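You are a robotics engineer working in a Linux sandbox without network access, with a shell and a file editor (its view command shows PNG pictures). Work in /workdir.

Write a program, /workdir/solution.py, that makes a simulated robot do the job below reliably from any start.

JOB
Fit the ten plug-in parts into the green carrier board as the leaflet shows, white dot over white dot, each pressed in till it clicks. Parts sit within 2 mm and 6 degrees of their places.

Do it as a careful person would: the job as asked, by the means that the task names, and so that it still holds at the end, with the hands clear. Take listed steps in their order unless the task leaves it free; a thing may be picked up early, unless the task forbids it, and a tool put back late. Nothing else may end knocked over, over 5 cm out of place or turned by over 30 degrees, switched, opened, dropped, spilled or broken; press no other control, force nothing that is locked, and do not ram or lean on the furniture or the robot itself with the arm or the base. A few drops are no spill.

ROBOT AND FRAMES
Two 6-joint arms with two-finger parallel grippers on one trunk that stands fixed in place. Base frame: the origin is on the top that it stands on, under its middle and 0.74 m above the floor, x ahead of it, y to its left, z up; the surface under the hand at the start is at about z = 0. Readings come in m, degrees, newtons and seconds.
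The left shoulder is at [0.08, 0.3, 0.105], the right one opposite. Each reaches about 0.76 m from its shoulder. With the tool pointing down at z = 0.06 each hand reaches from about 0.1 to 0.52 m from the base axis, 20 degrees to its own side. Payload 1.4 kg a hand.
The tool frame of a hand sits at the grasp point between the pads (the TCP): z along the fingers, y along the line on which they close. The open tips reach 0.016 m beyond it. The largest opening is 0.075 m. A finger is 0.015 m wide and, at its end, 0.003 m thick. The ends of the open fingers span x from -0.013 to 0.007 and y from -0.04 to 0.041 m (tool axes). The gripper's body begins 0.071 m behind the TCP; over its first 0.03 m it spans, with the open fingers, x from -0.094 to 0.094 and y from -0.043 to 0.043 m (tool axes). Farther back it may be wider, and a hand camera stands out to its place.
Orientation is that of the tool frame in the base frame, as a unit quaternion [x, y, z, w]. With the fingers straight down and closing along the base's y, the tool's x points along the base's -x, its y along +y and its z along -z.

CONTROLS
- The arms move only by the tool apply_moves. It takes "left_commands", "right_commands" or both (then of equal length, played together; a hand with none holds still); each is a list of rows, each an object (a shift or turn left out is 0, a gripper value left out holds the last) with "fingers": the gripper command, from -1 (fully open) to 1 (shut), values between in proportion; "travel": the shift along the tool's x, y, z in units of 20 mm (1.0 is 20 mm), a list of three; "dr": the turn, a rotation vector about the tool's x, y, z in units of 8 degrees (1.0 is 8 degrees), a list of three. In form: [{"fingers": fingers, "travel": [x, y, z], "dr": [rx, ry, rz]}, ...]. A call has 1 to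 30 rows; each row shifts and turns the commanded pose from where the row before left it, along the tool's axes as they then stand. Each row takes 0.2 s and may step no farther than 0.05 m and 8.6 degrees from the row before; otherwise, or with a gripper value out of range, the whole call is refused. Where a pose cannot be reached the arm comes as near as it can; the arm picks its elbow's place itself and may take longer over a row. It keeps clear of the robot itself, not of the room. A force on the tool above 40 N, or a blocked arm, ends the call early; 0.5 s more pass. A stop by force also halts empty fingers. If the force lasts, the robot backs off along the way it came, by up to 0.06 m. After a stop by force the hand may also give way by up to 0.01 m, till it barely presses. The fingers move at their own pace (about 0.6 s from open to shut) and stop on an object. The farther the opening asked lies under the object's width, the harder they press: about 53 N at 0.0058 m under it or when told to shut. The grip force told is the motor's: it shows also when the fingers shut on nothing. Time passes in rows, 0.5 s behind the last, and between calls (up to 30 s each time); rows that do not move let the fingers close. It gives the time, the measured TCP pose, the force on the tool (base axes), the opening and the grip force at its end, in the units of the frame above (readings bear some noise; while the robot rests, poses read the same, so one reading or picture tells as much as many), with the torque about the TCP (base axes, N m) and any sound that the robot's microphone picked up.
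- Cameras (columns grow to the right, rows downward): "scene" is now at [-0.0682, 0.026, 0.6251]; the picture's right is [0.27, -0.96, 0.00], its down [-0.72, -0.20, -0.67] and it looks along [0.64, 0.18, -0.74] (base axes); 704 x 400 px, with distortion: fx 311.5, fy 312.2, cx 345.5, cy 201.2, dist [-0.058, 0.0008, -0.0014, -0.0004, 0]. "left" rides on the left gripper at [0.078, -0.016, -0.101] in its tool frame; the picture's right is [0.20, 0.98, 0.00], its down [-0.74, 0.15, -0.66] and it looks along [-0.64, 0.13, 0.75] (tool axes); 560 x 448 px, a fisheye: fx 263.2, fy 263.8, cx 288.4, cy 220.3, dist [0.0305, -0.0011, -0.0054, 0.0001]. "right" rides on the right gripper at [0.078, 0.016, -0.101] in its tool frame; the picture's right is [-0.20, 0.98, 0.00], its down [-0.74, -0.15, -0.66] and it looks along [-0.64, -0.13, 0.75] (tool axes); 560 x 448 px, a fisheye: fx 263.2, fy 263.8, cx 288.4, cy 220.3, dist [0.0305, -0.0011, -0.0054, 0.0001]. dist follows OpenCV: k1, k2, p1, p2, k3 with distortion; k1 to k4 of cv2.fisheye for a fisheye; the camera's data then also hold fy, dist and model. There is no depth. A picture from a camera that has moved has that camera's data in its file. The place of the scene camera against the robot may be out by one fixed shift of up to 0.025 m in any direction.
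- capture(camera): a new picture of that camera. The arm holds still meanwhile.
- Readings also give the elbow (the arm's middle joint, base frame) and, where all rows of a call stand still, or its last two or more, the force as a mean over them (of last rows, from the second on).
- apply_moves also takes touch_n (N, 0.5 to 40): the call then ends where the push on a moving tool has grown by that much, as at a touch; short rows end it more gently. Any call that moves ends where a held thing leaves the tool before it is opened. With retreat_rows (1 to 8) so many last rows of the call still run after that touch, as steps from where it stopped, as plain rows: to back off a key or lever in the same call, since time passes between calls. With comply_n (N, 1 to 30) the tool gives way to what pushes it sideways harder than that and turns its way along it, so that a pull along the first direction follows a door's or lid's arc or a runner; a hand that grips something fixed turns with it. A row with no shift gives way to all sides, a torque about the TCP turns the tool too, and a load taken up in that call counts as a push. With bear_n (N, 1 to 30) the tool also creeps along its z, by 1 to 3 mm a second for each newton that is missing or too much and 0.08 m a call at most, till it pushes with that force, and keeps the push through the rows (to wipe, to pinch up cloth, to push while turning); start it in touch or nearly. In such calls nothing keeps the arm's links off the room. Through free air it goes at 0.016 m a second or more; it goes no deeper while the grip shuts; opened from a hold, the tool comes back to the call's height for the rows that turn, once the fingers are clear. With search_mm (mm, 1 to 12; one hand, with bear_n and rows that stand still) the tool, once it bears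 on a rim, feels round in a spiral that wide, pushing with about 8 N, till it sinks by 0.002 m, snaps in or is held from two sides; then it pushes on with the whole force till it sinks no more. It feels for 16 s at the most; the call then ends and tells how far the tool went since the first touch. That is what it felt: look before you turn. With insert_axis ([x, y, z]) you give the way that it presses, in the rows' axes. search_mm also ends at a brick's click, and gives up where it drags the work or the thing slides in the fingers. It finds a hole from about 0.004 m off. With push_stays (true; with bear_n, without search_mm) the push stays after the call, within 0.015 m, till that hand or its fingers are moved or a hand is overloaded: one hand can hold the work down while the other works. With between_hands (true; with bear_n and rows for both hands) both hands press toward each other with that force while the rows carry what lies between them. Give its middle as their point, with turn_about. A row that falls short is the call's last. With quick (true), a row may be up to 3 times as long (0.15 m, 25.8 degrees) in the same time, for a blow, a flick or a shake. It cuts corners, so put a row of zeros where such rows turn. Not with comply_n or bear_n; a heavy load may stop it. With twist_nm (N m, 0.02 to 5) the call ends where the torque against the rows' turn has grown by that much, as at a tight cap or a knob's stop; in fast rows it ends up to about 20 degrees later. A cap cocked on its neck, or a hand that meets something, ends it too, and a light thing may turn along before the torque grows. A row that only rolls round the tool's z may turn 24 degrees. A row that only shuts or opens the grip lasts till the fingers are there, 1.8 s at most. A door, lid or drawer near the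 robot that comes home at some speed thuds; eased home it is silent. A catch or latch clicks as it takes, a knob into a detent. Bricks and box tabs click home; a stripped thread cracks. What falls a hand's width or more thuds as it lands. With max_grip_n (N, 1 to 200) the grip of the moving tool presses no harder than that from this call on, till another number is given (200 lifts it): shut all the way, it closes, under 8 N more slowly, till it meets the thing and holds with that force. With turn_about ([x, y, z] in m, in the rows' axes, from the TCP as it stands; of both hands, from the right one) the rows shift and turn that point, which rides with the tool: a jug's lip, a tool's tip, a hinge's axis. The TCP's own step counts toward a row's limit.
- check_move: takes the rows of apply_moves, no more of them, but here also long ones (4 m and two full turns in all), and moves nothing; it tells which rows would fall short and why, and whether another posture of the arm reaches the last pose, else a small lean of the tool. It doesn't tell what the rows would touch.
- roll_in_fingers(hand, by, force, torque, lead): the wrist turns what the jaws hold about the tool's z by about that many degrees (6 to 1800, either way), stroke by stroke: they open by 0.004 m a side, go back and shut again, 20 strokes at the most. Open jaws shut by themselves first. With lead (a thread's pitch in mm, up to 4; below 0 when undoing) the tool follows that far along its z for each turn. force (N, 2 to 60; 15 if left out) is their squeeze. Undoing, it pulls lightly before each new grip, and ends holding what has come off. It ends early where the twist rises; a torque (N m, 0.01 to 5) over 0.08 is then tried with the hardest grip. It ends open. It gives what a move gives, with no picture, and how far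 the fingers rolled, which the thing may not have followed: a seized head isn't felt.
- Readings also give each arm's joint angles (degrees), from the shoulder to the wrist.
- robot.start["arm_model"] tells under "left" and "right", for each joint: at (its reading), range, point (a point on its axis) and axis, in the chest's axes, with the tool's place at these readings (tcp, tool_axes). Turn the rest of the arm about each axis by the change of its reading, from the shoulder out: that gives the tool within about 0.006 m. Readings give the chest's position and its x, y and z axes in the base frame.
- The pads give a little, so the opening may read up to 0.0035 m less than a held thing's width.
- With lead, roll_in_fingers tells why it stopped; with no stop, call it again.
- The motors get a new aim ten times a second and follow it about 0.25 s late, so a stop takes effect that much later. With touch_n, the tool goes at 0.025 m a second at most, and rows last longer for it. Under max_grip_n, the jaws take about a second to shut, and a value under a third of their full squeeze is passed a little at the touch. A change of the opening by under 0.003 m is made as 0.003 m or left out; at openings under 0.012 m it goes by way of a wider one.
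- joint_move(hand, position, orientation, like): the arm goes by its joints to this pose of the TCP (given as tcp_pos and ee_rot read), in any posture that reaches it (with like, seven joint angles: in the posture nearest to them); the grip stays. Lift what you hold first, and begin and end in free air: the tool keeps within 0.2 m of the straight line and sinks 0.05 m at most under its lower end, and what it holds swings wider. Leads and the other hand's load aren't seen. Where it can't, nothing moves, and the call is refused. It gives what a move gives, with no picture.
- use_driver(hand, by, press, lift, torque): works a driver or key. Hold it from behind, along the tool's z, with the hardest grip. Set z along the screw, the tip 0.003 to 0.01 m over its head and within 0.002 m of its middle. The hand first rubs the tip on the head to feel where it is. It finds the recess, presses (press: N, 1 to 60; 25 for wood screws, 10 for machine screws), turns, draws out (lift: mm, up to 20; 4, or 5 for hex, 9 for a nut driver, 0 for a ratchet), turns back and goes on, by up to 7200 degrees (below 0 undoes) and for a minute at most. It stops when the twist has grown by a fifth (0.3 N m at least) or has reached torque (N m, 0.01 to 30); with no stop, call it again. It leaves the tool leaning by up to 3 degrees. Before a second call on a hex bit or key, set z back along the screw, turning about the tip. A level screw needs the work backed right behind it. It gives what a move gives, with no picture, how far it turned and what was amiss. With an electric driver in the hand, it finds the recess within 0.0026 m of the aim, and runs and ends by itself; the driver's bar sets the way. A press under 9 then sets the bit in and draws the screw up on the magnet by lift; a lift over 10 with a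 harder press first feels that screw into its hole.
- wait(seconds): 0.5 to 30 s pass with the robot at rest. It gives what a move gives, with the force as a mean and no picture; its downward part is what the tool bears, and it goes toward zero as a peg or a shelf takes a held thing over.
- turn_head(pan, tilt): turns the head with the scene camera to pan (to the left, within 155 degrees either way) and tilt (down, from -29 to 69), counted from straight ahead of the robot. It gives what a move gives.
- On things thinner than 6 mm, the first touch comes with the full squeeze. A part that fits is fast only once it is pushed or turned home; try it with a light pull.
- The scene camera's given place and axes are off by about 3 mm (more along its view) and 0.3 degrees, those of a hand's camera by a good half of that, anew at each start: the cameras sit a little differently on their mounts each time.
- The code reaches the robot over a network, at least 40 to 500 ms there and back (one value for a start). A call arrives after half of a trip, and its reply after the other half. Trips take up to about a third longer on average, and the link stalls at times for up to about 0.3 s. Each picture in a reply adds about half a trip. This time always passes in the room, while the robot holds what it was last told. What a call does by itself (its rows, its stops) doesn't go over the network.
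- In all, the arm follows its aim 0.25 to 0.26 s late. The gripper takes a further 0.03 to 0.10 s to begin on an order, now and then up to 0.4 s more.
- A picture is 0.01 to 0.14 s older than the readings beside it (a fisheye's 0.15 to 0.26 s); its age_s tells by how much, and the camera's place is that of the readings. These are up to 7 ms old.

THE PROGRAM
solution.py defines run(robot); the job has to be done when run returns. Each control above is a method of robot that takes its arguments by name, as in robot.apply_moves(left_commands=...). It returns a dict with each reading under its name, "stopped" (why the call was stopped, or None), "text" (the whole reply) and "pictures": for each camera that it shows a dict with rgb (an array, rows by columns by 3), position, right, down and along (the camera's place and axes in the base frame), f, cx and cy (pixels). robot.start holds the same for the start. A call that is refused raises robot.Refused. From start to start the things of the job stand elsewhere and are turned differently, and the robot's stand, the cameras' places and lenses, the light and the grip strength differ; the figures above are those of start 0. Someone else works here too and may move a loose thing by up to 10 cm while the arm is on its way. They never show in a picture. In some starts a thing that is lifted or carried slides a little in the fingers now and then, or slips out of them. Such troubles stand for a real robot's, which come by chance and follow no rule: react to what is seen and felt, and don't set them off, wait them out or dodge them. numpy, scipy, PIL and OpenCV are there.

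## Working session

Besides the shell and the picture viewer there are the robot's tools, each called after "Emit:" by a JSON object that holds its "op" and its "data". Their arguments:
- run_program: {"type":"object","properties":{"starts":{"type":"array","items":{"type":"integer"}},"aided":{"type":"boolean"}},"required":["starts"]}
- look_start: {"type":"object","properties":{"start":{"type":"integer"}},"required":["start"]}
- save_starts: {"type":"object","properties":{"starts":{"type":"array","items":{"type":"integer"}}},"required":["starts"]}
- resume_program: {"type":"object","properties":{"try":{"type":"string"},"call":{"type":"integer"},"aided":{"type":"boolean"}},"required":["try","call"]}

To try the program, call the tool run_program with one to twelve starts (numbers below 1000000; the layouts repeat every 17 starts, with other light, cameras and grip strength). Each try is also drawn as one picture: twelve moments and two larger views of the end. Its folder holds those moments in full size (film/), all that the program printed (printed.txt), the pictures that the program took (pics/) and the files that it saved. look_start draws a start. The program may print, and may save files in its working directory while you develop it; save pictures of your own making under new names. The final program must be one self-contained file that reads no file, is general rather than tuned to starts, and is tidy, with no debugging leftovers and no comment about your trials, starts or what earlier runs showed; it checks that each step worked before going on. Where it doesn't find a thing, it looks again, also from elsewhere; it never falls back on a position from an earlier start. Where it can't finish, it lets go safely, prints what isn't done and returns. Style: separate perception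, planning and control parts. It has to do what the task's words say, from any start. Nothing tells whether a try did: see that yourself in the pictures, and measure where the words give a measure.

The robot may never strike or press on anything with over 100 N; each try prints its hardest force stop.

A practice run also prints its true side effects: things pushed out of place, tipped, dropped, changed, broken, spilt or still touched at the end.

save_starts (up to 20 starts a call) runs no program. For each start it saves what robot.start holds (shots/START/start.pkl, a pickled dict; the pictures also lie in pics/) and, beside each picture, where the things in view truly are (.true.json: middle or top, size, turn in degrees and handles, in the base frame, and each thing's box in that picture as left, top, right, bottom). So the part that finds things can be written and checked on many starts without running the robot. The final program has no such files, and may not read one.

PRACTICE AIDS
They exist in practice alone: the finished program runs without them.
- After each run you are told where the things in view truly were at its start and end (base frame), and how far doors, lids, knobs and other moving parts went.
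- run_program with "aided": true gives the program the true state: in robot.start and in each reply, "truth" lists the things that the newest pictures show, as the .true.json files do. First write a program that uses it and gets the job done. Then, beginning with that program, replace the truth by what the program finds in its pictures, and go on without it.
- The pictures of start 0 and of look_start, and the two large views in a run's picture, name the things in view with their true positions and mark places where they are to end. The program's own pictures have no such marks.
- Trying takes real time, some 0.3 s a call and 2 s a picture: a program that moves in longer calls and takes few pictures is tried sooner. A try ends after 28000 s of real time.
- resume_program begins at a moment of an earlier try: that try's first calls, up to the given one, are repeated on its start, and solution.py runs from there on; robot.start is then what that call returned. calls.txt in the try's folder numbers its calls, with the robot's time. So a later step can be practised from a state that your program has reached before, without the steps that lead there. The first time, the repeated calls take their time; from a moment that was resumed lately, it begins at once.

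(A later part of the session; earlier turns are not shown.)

```bash
cd /workdir && cat dev/ov.py dev/t23.py dev/truth.py dev/partfit.py | head -150; wc -l runs/019_start6/printed.txt; ls runs/019_start6 runs/019_start6/pics | head -30; cat runs/019_start6/printed.txt | cut -c1-230 | head -150
```

```text
from lib import *
L=load(sys.argv[1]); rows=[[],[]]
half=int(os.environ.get('H',55))
for n in map(int,sys.argv[2:]):
    e=entry(L,n); v=view_of(e)
    items=[]
    if e.get('pose') is not None: items.append((part_model(e['kind']),e['pose'])); c=carry(e['pose'],part_model(e['kind']).middle)
    else: c=carry(e['tool'],(0,0,0.025))
    items+=v.props+[(board_model(),e.get('board',e['wboard']))]
    a,b=overlay(v,items,c,half,max(1,round(200/half)))
    rows[0].append(lab(a,n)); rows[1].append(b)
save('ov',rows)
from lib import *
L=load(sys.argv[1]); rows=[]
for n in map(int,sys.argv[2:]):
    e=entry(L,n); v=view_of(e)
    items=[(board_model(),e['board']),(part_model(e['kind']),e['pose'])]+v.props
    w=(0,0,560,448); k=3
    img=u8(v.picture.rgb,k).copy()
    d=Drawing(v.picture,[(m,inv(v.camera)@p) for m,p in items],w,k)
    g=np.where(d.owner[d.face]==0,d.face,0); ed=np.zeros(g.shape,bool); ed[1:]|=g[1:]!=g[:-1]; ed[:,1:]|=g[:,1:]!=g[:,:-1]
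    img[ed]=(255,0,255); img[~cv2.resize(v.usable.astype(np.uint8),None,fx=k,fy=k).astype(bool)]//=2
    rows.append(img)
save('ov',[rows])
from lib import *
def things_of(st):
    out=[]
    for c in ('scene','left','right'):
        for t in json.load(open(f'/workdir/shots/{st}/pics/000_{c}.true.json'))['things']:
            if not any(t['centre']==o['centre'] for o in out): out.append(t)
    return out
def true_pose(t):
    k=NAMES[t['name']]; face=resting_faces(k)[1 if t['tilt']>45 else 0]
    return spin(Z,rad(t['yaw']),(*t['centre'][:2],0))@face
def true_leaflet(t):
    return spin(Z,rad(t['yaw']+90),(*t['centre'][:2],0))@shift(-0.0965,0,0)@spin(Y,rad(27))
def scene_board(s):
    pic=Picture(s['pictures']['scene']); v=View(pic,pic.given,pic.valid)
    rel=pic.rgb/v.light; g=v.ground(BOARD_HEIGHT); m=(rel[...,1]>1.6*rel[...,0])&(rel[...,1]>1.2*rel[...,2])&in_work_area(g)&(g[...,0]<0.42)
    c=np.median(g[m],0); guess=spin(Z,-np.pi/2,c)
    best=max((v.fit(board_model(),shift(x,y,0)@guess,belief(guess,guess,[30,30,10],[0.5,0.5,5]),(4,3,2,1,0.6)) for x in (-.015,0,.015) for y in (-.015,0,.015)),key=agreement_of)
    return spin(Z,heading(best.pose),(*best.pose[:2,3],BOARD_HEIGHT)),best.agreement
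def true_world(st):
    f=f'/workdir/dev/board{st}.pkl'
    if not os.path.exists(f): pickle.dump(scene_board(pickle.load(open(f'/workdir/shots/{st}/start.pkl','rb')))[0],open(f,'wb'))
    th=things_of(st); w=World(pickle.load(open(f,'rb')),true_leaflet([t for t in th if t['name']=='leaflet'][0]))
    w.loose=[Part().see(NAMES[t["name"]],true_pose(t)) for t in th if t['name'] in NAMES]
    return w
from vis import *
from boardfit import gripmask
GAIN=np.float32((0.6,0.5,0.37))
def module(kind,P):
    L,W=MODULES[kind]; m=Model(); z=P['hh']; top=z+P['pt']; col={'driver':'red','regulator':'navy','processor':'black','sensor':'purple','radio':'yellow'}[kind]
    m.add('long','black',(-P['hx'],0),(P['hw'],P['l1']),(0,z)); m.add('short','black',(P['hx'],P['o2']),(P['hw'],P['l2']),(0,z))
    m.add('pcb',col,(0,0),(P['L'],P['W']),(z,top)); m.add('dot','white',(P['dx'],P['dy']),P['dr'],(top,top+0.15))
    blk=lambda n,mat,z0=top: m.add(n,mat,(P[n+'x'],P[n+'y']),(P[n+'a'],P[n+'b']),(z0,top+P[n+'h']))
    cyl=lambda n,mat: m.add(n,mat,(P[n+'x'],P[n+'y']),P[n+'r'],(top,top+P[n+'h']))
    if kind=='driver':
        blk('A','metal')
        for i in range(5): m.add('fin','metal',(P['Ax']+(i-2)*(P['Aa']-P['ft'])/4,P['Ay']),(P['ft'],P['Ab']),(top+P['Ah'],top+P['fh']))
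    if kind=='regulator': blk('A','black'); cyl('B','metal'); cyl('C','metal')
    if kind=='processor': blk('A','metal'); blk('B','metal'); blk('C','black')
    if kind=='sensor':
        blk('A','white'); t=top+P['Ah']
        m.add('arrow','dark',(P['Ax'],P['Ay']-1.8),(2.,6),(t,t+0.1)); m.add_hull('arrow','dark',[(P['Ax']+x,P['Ay']+y,zz) for x,y in ((-3.3,0.5),(3.3,0.5),(0,5.5)) for zz in (t,t+0.1)])
    if kind=='radio': blk('A','metal'); cyl('B','copper')
    return m.done()
def plug(kind,P):
    m=Model()
    if kind=='buzzer':
        m.add('body','black',(0,0),P['r'],(0,P['H'])); m.add('hole','metal',(0,0),P['r2'],(P['H'],P['H']+0.1))
    else:
        a,b=('black','orange') if kind=='relay' else ('teal','teal')
        m.add('plug',a,(0,0),(P['a'],P['b']),(0,P['hh'])); m.add('body',b,(0,0),(P['L'],P['W']),(P['hh'],P['H']))
    return m.done()
def p0(kind):
    if kind=='relay': return dict(a=19.6,b=13.6,hh=7,L=24,W=18,H=25)
    if kind=='fuse': return dict(a=19.6,b=8.6,hh=7,L=22,W=10,H=20)
    if kind=='buzzer': return dict(r=9,H=17,r2=1.8)
    L,W=MODULES[kind]
    P=dict(L=L,W=W,hh=7.,pt=1.6,hx=L/2-2.5,hw=4.7,l1=W-0.4,l2=W-6.4,o2=3,dx=L/2-3,dy=-W/2+3,dr=2.5)
    P.update({'driver':dict(Ax=0,Ay=1.5,Aa=15,Ab=15,Ah=3,ft=1.3,fh=12),
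     'regulator':dict(Ax=-5,Ay=1.5,Aa=11,Ab=11,Ah=7,Bx=6,By=4.5,Br=3.7,Bh=11,Cx=6,Cy=-4.5,Cr=3.7,Ch=11),
     'processor':dict(Ax=-2,Ay=1,Aa=24,Ab=19,Ah=3,Bx=18,By=-8,Ba=8,Bb=8,Bh=5,Cx=17,Cy=5,Ca=7,Cb=7,Ch=1.2),
     'sensor':dict(Ax=0,Ay=0.5,Aa=10,Ab=14,Ah=9),
     'radio':dict(Ax=-4,Ay=0,Aa=15,Ab=15,Ah=3,Bx=10,By=2,Br=3,Bh=11)}[kind])
    return P
def build(kind,P): return (module if kind in MODULES else plug)(kind,P)
NAMES={'motor driver module':'driver','regulator module':'regulator','processor module':'processor','motion sensor module':'sensor','radio module':'radio','power relay':'relay','fuse cartridge':'fuse','round buzzer':'buzzer'}
def rest(kind,yaw,x,y):
    if kind in('relay','fuse'):
        H,W=(25,18) if kind=='relay' else (20,10)
        return frame(rot_z(yaw)@rot_x(np.pi/2),(x,y,W/2000))@shift(0,0,-H/2000)
    return frame(rot_z(yaw),(x,y,0))
def refit(pic,model,pose,usable,sigmas,gain,prior=None):
    p0=pose; Hp=np.diag([1e4]*3+[1e1]*3) if prior is None else prior
    for sg in sigmas:
        win=pic.window(carry(pose,model.outline),12)
        if min(win[2]-win[0],win[3]-win[1])<20: return pose,0
        d=Drawing(pic,[(model,pose)],win,2); us=usable[d.pixels]
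        col=d.expected*np.float32(gain)
        if sg<2: col=d.seen_colours(us,col,3)
        m=Match(d,0,pose,col,us,sg)
        if m.count<20: return pose,0
        for it in range(10):
            H,g=m.normal_equations(pose); s=np.linalg.solve(H+Hp,g-Hp@twist_between(p0,pose)); pose=nudge(pose,s)
            if norm(s[:3])<2e-5: break
    return pose,m.agreement(pose)
def find(pic,us,kind,model,xy,yaws,reach=45):
    best=[]; Ci=inv(pic.given)
    for yaw in yaws:
        pose=Ci@rest(kind,yaw,*xy); win=pic.window(carry(pose,model.outline),5)
        if min(win[2]-win[0],win[3]-win[1])<20: continue
        d=Drawing(pic,[(model,pose)],win,1); big=pic.window(carry(pose,model.outline),reach)
        I=pic.rgb[big[1]:big[3],big[0]:big[2]]; gain=np.median(I[us[big[1]:big[3],big[0]:big[2]]],0)
        S=d.paint(d.expected*gain,1.2); sc=cv2.matchTemplate(I,S,cv2.TM_CCOEFF_NORMED); _,v,_,loc=cv2.minMaxLoc(sc)
        du=np.array(loc)+big[:2]-np.array(win[:2]); c=carry(pose,(model.low+model.high)/2); cw=carry(pic.given,c)
        ray=pic.given[:3,:3]@pic.rays(pic.project(c)+du); o=pic.given[:3,3]; p=o+ray*(cw[2]-o[2])/ray[2]
        best.append((v,Ci@shift(*(p-cw))@pic.given@pose,gain))
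    best.sort(key=lambda b:-b[0]); out=[]
    for v,pose,gain in best[:3]:
        out.append(refit(pic,model,pose,us,[3,2,1.2,0.7],gain,np.diag([1/0.01**2]*3+[1/0.06**2]*3)))
    return max(out,key=lambda o:o[1]) if out else (None,0)
if __name__=='__main__':
    data={}
    for run,st in (('005_start6',6),('006_start4',4)):
        L=pics(run); G={h:gripmask(h,L) for h in SIDE}; th=json.load(open(f'/workdir/shots/{st}/pics/000_scene.true.json'))['things']
        for n,x in enumerate(L):
            if not isinstance(x[4],tuple) or x[4][0]=='fingers': continue
            kind=NAMES[x[4][1]]; t=min((t for t in x[5] if t['name']==x[4][1]),key=lambda t:norm(np.subtract(t['centre'],th[x[4][0]]['centre'])))
            pic=Picture(x[2]); us=pic.valid&~G[x[1]]; model=build(kind,p0(kind))
            pose,a=find(pic,us,kind,model,t['centre'][:2],rad(t['yaw']+np.arange(0,360,180 if kind!='buzzer' else 360)))
            if pose is None: continue
            W=pic.given@pose
            data.setdefault(kind,[]).append((run,n,x[1],pose,a,round(deg(wrap(heading(W)-rad(t['yaw']))))))
    for k,v in data.items(): print(k,[(x[1],round(x[4],2),x[5]) for x in v])
    pickle.dump(data,open('pposes.pkl','wb'))
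372 runs/019_start6/printed.txt
runs/019_start6:
calls.txt
film
film.png
log.pkl
pics
printed.txt
solution.py

runs/019_start6/pics:
000_left.json
000_left.png
000_right.json
000_right.png
000_scene.json
000_scene.png
008_scene.json
008_scene.png
012_right.json
012_right.png
015_right.json
015_right.png
017_right.json
017_right.png
021_right.json
021_right.png
026_right.json
026_right.png
029_right.json
029_right.png
[9 24s] calibrate 0.89 [-11.4 -12.1   1.    0.   -0.3  -2.8]
[9 24s]    mount 0.85 [  79.8   15.5 -101.9]
[11 30s] calibrate 0.93 [ 1.   0.1 -3.3  0.7  0.1  0.3]
[11 30s]    mount 0.84 [  79.6   15.5 -101.6]
[13 36s] calibrate 0.92 [ 0.8  2.2  0.1  0.   0.1 -0.2]
[13 36s]    mount 0.77 [  79.9   15.5 -102.2]
[15 42s] calibrate 0.89 [ 0.4  0.  -1.3  0.9 -0.  -0.3]
[15 42s]    mount 0.88 [  79.5   15.5 -101.5]
[18 56s] calibrate 0.87 [ 1.8 -0.9  0.4  0.8  0.2  0.1]
[18 56s]    mount 0.89 [  79.7   15.6 -101.7]
[20 62s] calibrate 0.92 [ 0.   1.2 -0.3  0.   0.3  0.1]
[20 62s]    mount 0.84 [  78.8   15.4 -101.1]
[20 62s] calibrated right [-0.44  0.12  0.43  0.36 -1.77 -2.92] [  79.6   15.5 -101.7]
[20 62s] set up [311.7  -9.7  18. ] y-90.0 [-19.7   8.8  -6.8] [518.  -8.   0.] y0.0
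[20 62s] scene [('radi', [471.0, -106.0]), ('driv', [384.0, 163.0]), ('sens', [260.0, 210.0]), ('rela', [232.0, -278.0]), ('buzz', [216.0, -218.0]), ('driv', [195.0, -150.0]), ('proc', [167.0, -15.0]), ('proc?', [145.0, 326.0]), (
[20 62s] scene [('radi', [471.0, -106.0]), ('driv', [384.0, 163.0]), ('sens', [260.0, 210.0]), ('rela', [232.0, -278.0]), ('buzz', [216.0, -218.0]), ('driv', [195.0, -150.0]), ('proc', [167.0, -15.0]), ('fuse', [140.0, 123.0]), ('
[20 62s] ===== 0 driver [383.8 162.8  10.3]
[20 62s]    plan left 6 w 15.10 pitch 0 cant 0 final
[25 87s] calibrate 0.92 [18.7 -2.6 10.   1.2 -2.7 -2. ]
[25 87s]    mount 0.75 [ 75.8 -15.6 -97.6]
[27 92s] calibrate 0.93 [-1.8  0.8 -0.8  0.1 -0.8  0.2]
[27 92s]    mount 0.92 [ 75.5 -15.9 -98. ]
[29 100s] calibrate 0.88 [-0.3  2.1  2.2  0.4  0.5  0.2]
[29 100s]    mount 0.91 [ 75.4 -15.9 -97.9]
[32 113s] calibrate 0.78 [-0.8  1.1 -0.3  0.2 -0.1 -0.3]
[32 113s]    mount 0.84 [ 75.6 -15.7 -97.4]
[34 120s] calibrate 0.92 [-1.5 -0.2  1.7  0.5 -0.1 -0.4]
[34 120s]    mount 0.86 [ 75.7 -15.8 -98.2]
[36 126s] calibrate 0.93 [-0.6 -0.6  0.4  0.1 -0.3 -0.2]
[36 126s]    mount 0.76 [ 75.2 -15.7 -97.1]
[36 126s] calibrated left [-0.67  0.16  0.64  2.6   1.01  1.69] [ 75.5 -15.8 -97.9]
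[40 140s]    seen exactly driver 0.87 [373.8 169.8  -2.1] y-125.1 whole [('dri', 0.872, -125), ('dri', 0.686, 55)] | vs truth [-11.   6.  -3.] yaw 1 tilt 0/0
[40 140s]    plan left 6 w 15.10 pitch 0 cant 0 final
[44 151s]    seen exactly driver 0.81 [374.3 168.2  -1.3] y-124.7 whole [('dri', 0.811, -125), ('dri', 0.698, 55)] | vs truth [-11.   4.  -2.] yaw 1 tilt 0/0
[44 151s]    plan left 6 w 15.10 pitch 0 cant 0 final
[48 156s]    grasped w 14.10 off [-0.5  0.8  0.8  0.1  0.   0.1]
[50 158s]    in hand 0.68 [-0.1  0.5  1.9  0.  -0.  -0. ] | vs truth [-11.   5.  -3.] yaw 0 tilt 0/1
[54 166s]    socket b 0.77 [-4.5  0.1  0.9] p 0.72 [  5.1  -0.1  -1.4   0.  -11.3  -0. ] OFF [ 0.   -0.    0.02 -0.   -0.22 -0.  ]
[61 175s]    LANDED aimed [0. 0.] by readings [-1.7  0.5  5.2 -0.4  0.1  0.2] F [-4.4, 5.5, 1.3] 6 [0.3, -1.5, -2] [0.3, -0.1, -1]
[62 175s]    socket b 0.76 [-3.9 -0.6 -0.5] p 0.70 [-0.1 -0.  -0.  -0.   0.  -0. ] OFF [-2.2  1.2  6.2 -0.2 -0.4  0.1]
[65 178s]    socket b 0.80 [-3.2 -0.8  0.4] p 0.76 [-0.   -0.   -0.   -0.    0.31  0.  ] OFF [-0.    0.    0.02 -0.    0.29 -0.  ]
[67 182s]    LANDED aimed [0. 0.] by readings [-0.3 -0.   3.5 -0.8  0.9 -0.2] F [-5.0, 5.6, 1.2] 1 [-0.0, 0.3, -1] [-0.0, 0.3, -1]
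[68 182s]    socket b 0.74 [-3.  -0.   0.2] p 0.68 [-0.  -0.2  0.   0.  -0.  -0. ] OFF [-0.2 -0.8  4.7 -1.1  1.8 -0.3]
[71 186s]    socket b 0.75 [-3.7  1.3  1.2] p 0.69 [-0.2  0.1 -0.1  0.  -0.  -0. ] OFF [ 3.8  1.  16.  -0.4 -0.4 -0.6]
[75 193s]    LANDED aimed [0. 0.] by readings [-0.3 -0.6  2.5 -0.8  0.8 -0.1] F [-3.6, 1.7, -0.4] 3 [0.7, 0.4, 0] [-0.1, -0.0, 1]
[76 193s]    socket b 0.74 [-3.7  0.6  0.1] p 0.69 [ 1.5 -0.6 -2.2  0.  -0.7 -0. ] OFF [-1.8 -0.5  6.2 -0.2  0.2 -0.1]
[79 197s]    socket b 0.76 [-2.8 -0.2  1.2] p 0.74 [-0.1  0.3 -0.1  0.  -0.  -0. ] OFF [ 2.1  0.3 12.2 -0.7 -0.6 -0.1]
[82 202s]    LANDED aimed [0.2 0. ] by readings [-1.   0.5  2.8 -0.9  0.4  0.2] F [-2.1, 0.9, 1.6] 2 [0.8, 0.6, 0] [0.2, 0.2, 1]
[83 202s]    socket b 0.75 [-3.2  0.5  0.4] p 0.68 [ 1.1 -0.4 -1.8  0.  -0.2 -0. ] OFF [-1.7 -0.4  5.8 -0.5  0.5  0.2]
[86 206s]    socket b 0.76 [-3.1 -0.2  1.1] p 0.72 [-0.   0.2 -0.   0.  -0.  -0. ] OFF [ 2.1  0.1 14.1 -0.9 -0.4 -0.4]
[96 218s]    LANDED aimed [0.6 0. ] by readings [-0.4 -0.5  2.4 -0.8  0.9  0. ] F [-3.5, 4.8, 1.3] 8 [1.2, -0.3, -1] [0.7, 0.6, 0]
[97 218s]    socket b 0.74 [-3.3 -0.   0. ] p 0.68 [-0.5 -0.3  0.2  0.   4.3 -0. ] OFF [-1.8 -1.   3.7 -0.4  5.3 -0.1]
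[98 222s]    call left 12 {'bear_n': 28} [351.8  68.2  41.9] F [-0.5, -1.2, 23.8] w 14.10 heard: snap
[99 224s]    call left 3 {'bear_n': 1} [351.7  68.5  42.9] F [-6.0, 3.4, 11.8] w 14.10 
[100 224s]    socket b 0.74 [-4.1  0.6 -1.8] p 0.74 [ 0.01  0.    0.01  0.   -0.29 -0.  ] OFF [-0.    0.   -0.01  0.02 -0.21 -0.  ]
[103 228s] ===== 1 driver [ 194.5 -150.3   10.3]
[103 228s]    plan right 1 w 15.10 pitch 0 cant 0 final
[110 249s]    seen exactly driver 0.84 [ 191.7 -149.4    1.5] y-28.6 whole [('dri', 0.844, -29), ('dri', 0.714, 151)] | vs truth [-6.  1.  1.] yaw 1 tilt 0/0
[110 249s]    seen processor 0.53 [-10.6  93.6   0. ] y60.0   | vs truth [-182.  109.   -1.] yaw -135 tilt 0/0
[110 249s]    plan right 1 w 15.10 pitch 0 cant 0 final
[115 256s]    grasped w 13.90 off [0.6 0.5 1.  0.1 0.2 0. ]
[117 257s]    in hand 0.85 [-0.4  0.1 -0.   0.   0.   0. ] | vs truth [-7.  1.  1.] yaw 1 tilt 0/0
[121 267s]    socket b 0.92 [ 0.7 -0.1  0.7] p 0.82 [ 0.1 -0.   0.1  0.   0.   0. ] OFF [ 0.1 -0.4 15.3 -0.2 -0.4 -0. ]
[131 280s]    LANDED aimed [0. 0.] by readings [-0.2 -0.3  4.6 -0.4 -0.4 -0. ] F [-4.4, -5.0, -0.4] 8 [-0.6, 0.2, 1] [-0.6, -0.7, 3]
[132 280s]    socket b 0.91 [ 0.2 -0.4  0.2] p 0.81 [-0.1  0.  -0.1  0.   0.  -0. ] OFF [ 0.3  0.1  5.2 -0.3 -0.5 -0.1]
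[135 283s]    socket b 0.91 [ 0.9 -0.5  0.9] p 0.82 [ 0.1 -0.   0.1  0.   0.  -0. ] OFF [-0.2  0.1 12.7 -0.2 -0.3 -0.1]
[138 288s]    LANDED aimed [0.  0.2] by readings [-0.5  0.2  5.5 -0.1 -0.3  0.3] F [-4.2, -3.9, 2.0] 2 [0.1, 0.0, 2] [0.2, 0.4, 1]
[139 288s]    socket b 0.91 [0.2 0.  0. ] p 0.81 [-0.1  0.1 -0.1  0.   0.  -0. ] OFF [ 0.3 -0.2  6.3 -0.3 -0.4  0.2]
[142 291s]    socket b 0.91 [-0.8 -0.3  0.1] p 0.83 [-0.  -0.1 -0.   0.   0.   0. ] OFF [-0.8  0.9 18.4  0.1 -0.1 -0.1]
[144 295s]    LANDED aimed [-0.4  0.2] by readings [-0.2  0.1  5.7 -0.3 -0.4 -0.1] F [-5.2, -4.4, 0.4] 1 [-0.1, 0.2, 0] [-0.1, 0.2, 0]
[145 295s]    socket b 0.91 [-0.2 -0.8  0. ] p 0.82 [ 0.   0.1  0.   0.   0.  -0. ] OFF [-0.8  0.6  6.1 -0.2 -0.2 -0.1]
[148 298s]    socket b 0.91 [ 0.5 -0.3  0.7] p 0.85 [0.1 0.  0.  0.  0.  0. ] OFF [ 1.  -1.4 11.6 -0.6 -0.5 -0.1]
[150 302s]    LANDED aimed [0.2 0.4] by readings [-0.7  0.1  2.4 -0.4 -0.2  0.2] F [1.2, 2.4, 3.9] 1 [-0.1, 0.2, 1] [-0.1, 0.2, 1]
[151 302s]    socket b 0.91 [-0.1  0.1  0.3] p 0.78 [-0.1  0.  -0.1 -0.   0.  -0. ] OFF [-0.1 -0.1  2.8 -0.4 -0.4  0.2]
[152 307s]    call right 12 {'bear_n': 28} [353.   19.7  44.5] F [3.4, 2.6, 23.2] w 14.10 heard: snap
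[153 308s]    call right 3 {'bear_n': 1} [352.6  19.9  45.3] F [-8.0, -8.3, 11.1] w 14.10 
[154 308s]    socket b 0.91 [-0.7 -0.7 -1.8] p 0.80 [-0.1 -0.1 -0.1  0.   0.  -0. ] OFF [-0.6  0.3  1.5  0.6  2.1 -0.1]
[157 312s] ===== 2 driver [ 125.5 -168.8   10.3]
[157 312s]    plan right 1 w 15.10 pitch 0 cant 0 final
[162 322s]    seen exactly driver 0.83 [ 122.8 -168.4    1.4] y-112.4 whole [('dri', 0.829, -112), ('dri', 0.704, 68), ('dri', 0.462, -22)] | vs truth [-6.  1.  1.] yaw 1 tilt 0/0
[162 322s]    plan right 1 w 15.10 pitch 0 cant 0 final
[166 328s]    grasped w 14.10 off [ 0.5 -0.2 -0.6 -0.2 -0.2 -0.1]
[168 329s]    in hand 0.85 [-0.1  0.  -0.2  0.   0.   0. ] | vs truth [-5.  0.  2.] yaw 0 tilt 0/0
[172 339s]    socket b 0.92 [-0.2 -0.3  0.3] p 0.81 [-0. -0. -0.  0.  0. -0.] OFF [-0.7  0.1 17.7  0.2  0.   0.1]
[178 347s]    LANDED aimed [0. 0.] by readings [-0.2 -0.8  4.5 -0.6 -0.8  0. ] F [-8.5, -7.4, 0.1] 5 [-0.2, 1.2, -2] [-0.1, 0.1, -1]
[179 347s]    socket b 0.92 [ 0.1 -1.1 -0.6] p 0.81 [-0.   0.1 -0.   0.   0.  -0. ] OFF [-0.5  0.   5.4 -0.5 -0.6  0.1]
[182 350s]    socket b 0.92 [0.4 0.5 0.1] p 0.82 [ 0.1 -0.   0.   0.   0.  -0. ] OFF [-0.6 -0.1 14.8 -0.3 -0.3 -0. ]
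[192 363s]    LANDED aimed [0.2 0.2] by readings [-1.2  1.8  7.4 -0.2 -0.1 -0.1] F [0.0, -1.2, 2.7] 8 [0.8, -0.5, 1] [-1.2, -0.5, 1]
[193 363s]    socket b 0.92 [-0.2  0.  -0.1] p 0.82 [0. 0. 0. 0. 0. 0.] OFF [-0.5  2.3  7.6 -0.2 -0.1 -0.2]
[196 366s]    socket b 0.92 [-0.5 -0.9  0.3] p 0.81 [-0.1  0.  -0.1  0.   0.   0. ] OFF [ 0.4  1.5 14.8 -0.2 -0.2 -0.1]
[206 378s]    LANDED aimed [ 0.2 -0.2] by readings [ 0.6  0.1  4.6 -0.4 -0.4 -0.1] F [-3.7, -4.4, 0.4] 8 [-0.1, 0.8, 2] [0.8, -0.6, 1]
[207 378s]    socket b 0.92 [-0.1 -0.8 -0.4] p 0.80 [-0.  0. -0.  0.  0. -0.] OFF [ 0.2  0.   5.2 -0.3 -0.3 -0. ]
[210 382s]    socket b 0.92 [-0.4 -0.3  0.3] p 0.82 [ 0.1 -0.1  0.   0.   0.   0. ] OFF [ 0.5 -0.3 14.  -0.3 -0.3 -0. ]
[220 394s]    LANDED aimed [-0.2 -0.6] by readings [ 0.3  0.1  4.4 -0.4 -0.5 -0. ] F [-1.2, -0.5, 0.7] 8 [0.6, -0.0, 2] [0.4, -0.0, 1]
[221 394s]    socket b 0.92 [-0.1 -0.5 -0.2] p 0.78 [-0.   0.1 -0.   0.   0.  -0. ] OFF [-0.   0.3  4.9 -0.4 -0.4 -0. ]
[224 398s]    socket b 0.92 [ 0.3 -0.7  0.2] p 0.81 [ 0.1 -0.   0.   0.   0.  -0. ] OFF [ 0.   0.4 15.9 -0.  -0.1 -0. ]
[229 405s]    LANDED aimed [-0.2 -0.8] by readings [-1.3  0.3  3.  -0.5 -0.6  0.2] F [2.6, 1.0, 2.3] 4 [0.6, 0.1, -1] [-0.2, -0.1, -2]
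[230 405s]    socket b 0.92 [-0.8 -1.3  0. ] p 0.77 [-0.1  0.  -0.1  0.   0.  -0. ] OFF [-0.1  0.9  3.2 -0.7 -0.7 -0. ]
[231 409s]    call right 12 {'bear_n': 28} [353.  -25.4  42.7] F [4.4, 2.5, 23.8] w 14.10 heard: snap
[232 410s]    call right 3 {'bear_n': 1} [353.1 -25.1  43.7] F [-6.5, -6.6, 12.3] w 14.10 
[233 410s]    socket b 0.92 [-1.  -0.9 -1.9] p 0.77 [-0.1  0.  -0.1  0.   0.  -0. ] OFF [-0.3  1.3  0.2  0.6  0.8 -0.2]
[241 427s] scene [('radi', [471.0, -106.0]), ('sens', [260.0, 210.0]), ('rela', [232.0, -278.0]), ('buzz', [216.0, -218.0]), ('proc', [167.0, -15.0]), ('fuse', [140.0, 123.0]), ('regu?', [123.0, 211.0]), ('proc?', [40.0, 1.0]), ('
[241 427s] ===== 3 regulator [123.1 210.7   9.8]
[241 427s]    plan left 0 w 34.00 pitch 0 cant 0 [160. -80.   0.] y0.0 up [0. 0. 1.]
[245 439s]    seen processor 0.42 [137.3 364.2   0. ] y30.0   | vs truth [-34. 379.  -1.] yaw -165 tilt 0/0
[245 439s]    seen regulator 0.81 [183.7 176.9   0. ] y75.0   | vs truth [-12.   2.  -0.] yaw -2 tilt 0/0
[245 439s] SETBACK the part isn't where it was seen
[249 451s] scene [('radi', [471.0, -106.0]), ('sens', [260.0, 210.0]), ('rela', [232.0, -278.0]), ('buzz', [216.0, -218.0]), ('regu', [193.0, 176.0]), ('proc', [167.0, -15.0]), ('fuse', [140.0, 123.0]), ('proc?', [40.0, 1.0]), ('b
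[249 451s] ===== 3 regulator [192.5 175.8   9.8]
[249 451s]    plan left 6 w 22.00 pitch 0 cant 0 [120.  40.   0.] y-90.0 up [0. 0. 1.]
[253 463s]    seen exactly regulator 0.79 [183.9 176.1   0.6] y78.0 whole [('reg', 0.787, 78)] | vs truth [-12.   1.   0.] yaw 1 tilt 0/0
[253 463s]    plan left 6 w 22.00 pitch 0 cant 0 [120.  40.   0.] y-90.0 up [0. 0. 1.]
[259 471s]    grasped w 21.00 off [ 1.3 -0.6 -2.1  0.6  0.2  0.1]
[261 472s]    in hand 0.64 [-0.9  0.1  1.1 -0.   0.   0. ] | vs truth [-11.   2.  -1.] yaw 1 tilt 0/0
[264 483s]    in hand: none
[266 487s] SETBACK the part isn't seen between the fingers
[266 487s] ===== 3 regulator [183.6 178.4  40. ]
[266 487s]    plan left 7 w 22.00 pitch 0 cant 0 [120. -80.   0.] y-150.0 up [0. 0. 1.]
[269 492s]    seen buzzer 0.66 [116.7  44.4   8.8] y90.0   | vs truth [-96. 264.  -0.] yaw 10 tilt 90/0
[269 492s] SETBACK the part isn't where it was seen
[273 504s] scene [('radi', [471.0, -106.0]), ('sens', [260.0, 210.0]), ('rela', [232.0, -278.0]), ('buzz', [216.0, -218.0]), ('proc', [167.0, -15.0]), ('fuse', [140.0, 123.0]), ('regu', [126.0, 38.0]), ('proc?', [40.0, 1.0]), ('bu
[273 504s] ===== 3 regulator [125.9  38.4   9.8]
[273 504s]    plan right 7 w 22.00 pitch 0 cant 0 final
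[277 516s]    seen exactly regulator 0.82 [121.4  38.1   3.6] y-90.1 whole [('reg', 0.815, -90)] | vs truth [-8.  0.  3.] yaw -0 tilt 0/0
[277 516s]    seen buzzer 0.86 [-7.6 63.3  8.8] y-45.0   | vs truth [-235.  277.   -0.] yaw -5 tilt 90/0
[277 516s]    plan right 7 w 22.00 pitch 0 cant 0 final
[281 521s]    grasped w 21.00 off [ 0.3 -0.  -0.2  0.1  0.1 -0. ]
[283 523s]    in hand 0.65 [-0.2 -0.  -0.1  0.   0.  -0. ] | vs truth [-8. -1.  4.] yaw 1 tilt 0/1
[287 532s]    socket: no part
[289 536s] SETBACK the part isn't seen between the fingers
[289 536s] ===== 3 regulator [122.2  38.2  43.5]
[289 536s]    plan right 7 w 22.00 pitch 0 cant 0 final
[292 540s] SETBACK the part isn't where it was seen
[296 553s] scene [('radi', [471.0, -106.0]), ('sens', [260.0, 210.0]), ('rela', [232.0, -278.0]), ('buzz', [216.0, -218.0]), ('proc', [167.0, -15.0]), ('fuse', [140.0, 123.0]), ('proc?', [40.0, 1.0]), ('buzz?', [-14.0, 57.0]), ('b
[299 564s]    seen buzzer 0.56 [ 20.7 -41.4   8.8] y165.0   | vs truth [-198.  187.   -0.] yaw -5 tilt 90/0
[304 583s]    seen relay 0.41 [ 128.1 -485.7    9. ] y-15.0   | vs truth [-111. -218.    0.] yaw -32 tilt 90/90
[318 632s]    seen sensor 0.23 [392.1 656.7  -0. ] y-45.0   | vs truth [128. 447.  -0.] yaw 144 tilt 0/0
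[320 637s]    seen sensor 0.24 [252.  215.7  -0. ] y180.0 whole  | vs truth [-12.   6.  -0.] yaw 9 tilt 0/0
[320 637s]    seen radio 0.81 [468.3 -94.2  -0. ] y105.0 whole  | vs truth [-9. 10. -0.] yaw -3 tilt 0/0
[332 677s]    seen relay 0.47 [ 228.9 -265.6    9. ] y15.0 whole  | vs truth [-4.  2.  0.] yaw -2 tilt 90/90
[338 698s]    seen processor 0.41 [162.3 161.4  -0. ] y-75.0   | vs truth [ -9. 176.  -1.] yaw 90 tilt 0/0
[346 723s]    seen relay 0.76 [ 127.3 -232.8    9. ] y-135.0   | vs truth [-118.   56.    0.] yaw -152 tilt 90/90
[351 738s]    seen processor 0.84 [ 60.9 646.    0. ] y-165.0   | vs truth [-110.  661.   -1.] yaw -0 tilt 0/0
[355 753s]    seen processor 0.57 [ 352.3 -657.4    0. ] y0.0   | vs truth [ 181. -642.   -1.] yaw 165 tilt 0/0
[355 753s]    seen sensor 0.20 [ 378.5 -677.4   -0. ] y180.0   | vs truth [ 115. -887.   -0.] yaw 9 tilt 0/0
[365 790s]    blob unexplained [268.9 652.4  10. ]
[365 790s] ===== 4 processor [166.8 -15.2   6.2]
[365 790s]    plan left 6 w 26.00 pitch 0 cant 0 final
[369 800s]    seen exactly processor 0.80 [162.2 -13.7   1.4] y-164.8 whole [('pro', 0.8, -165)] | vs truth [-9.  1.  1.] yaw 0 tilt 0/0
[369 800s]    plan left 6 w 26.00 pitch 0 cant 0 final
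```

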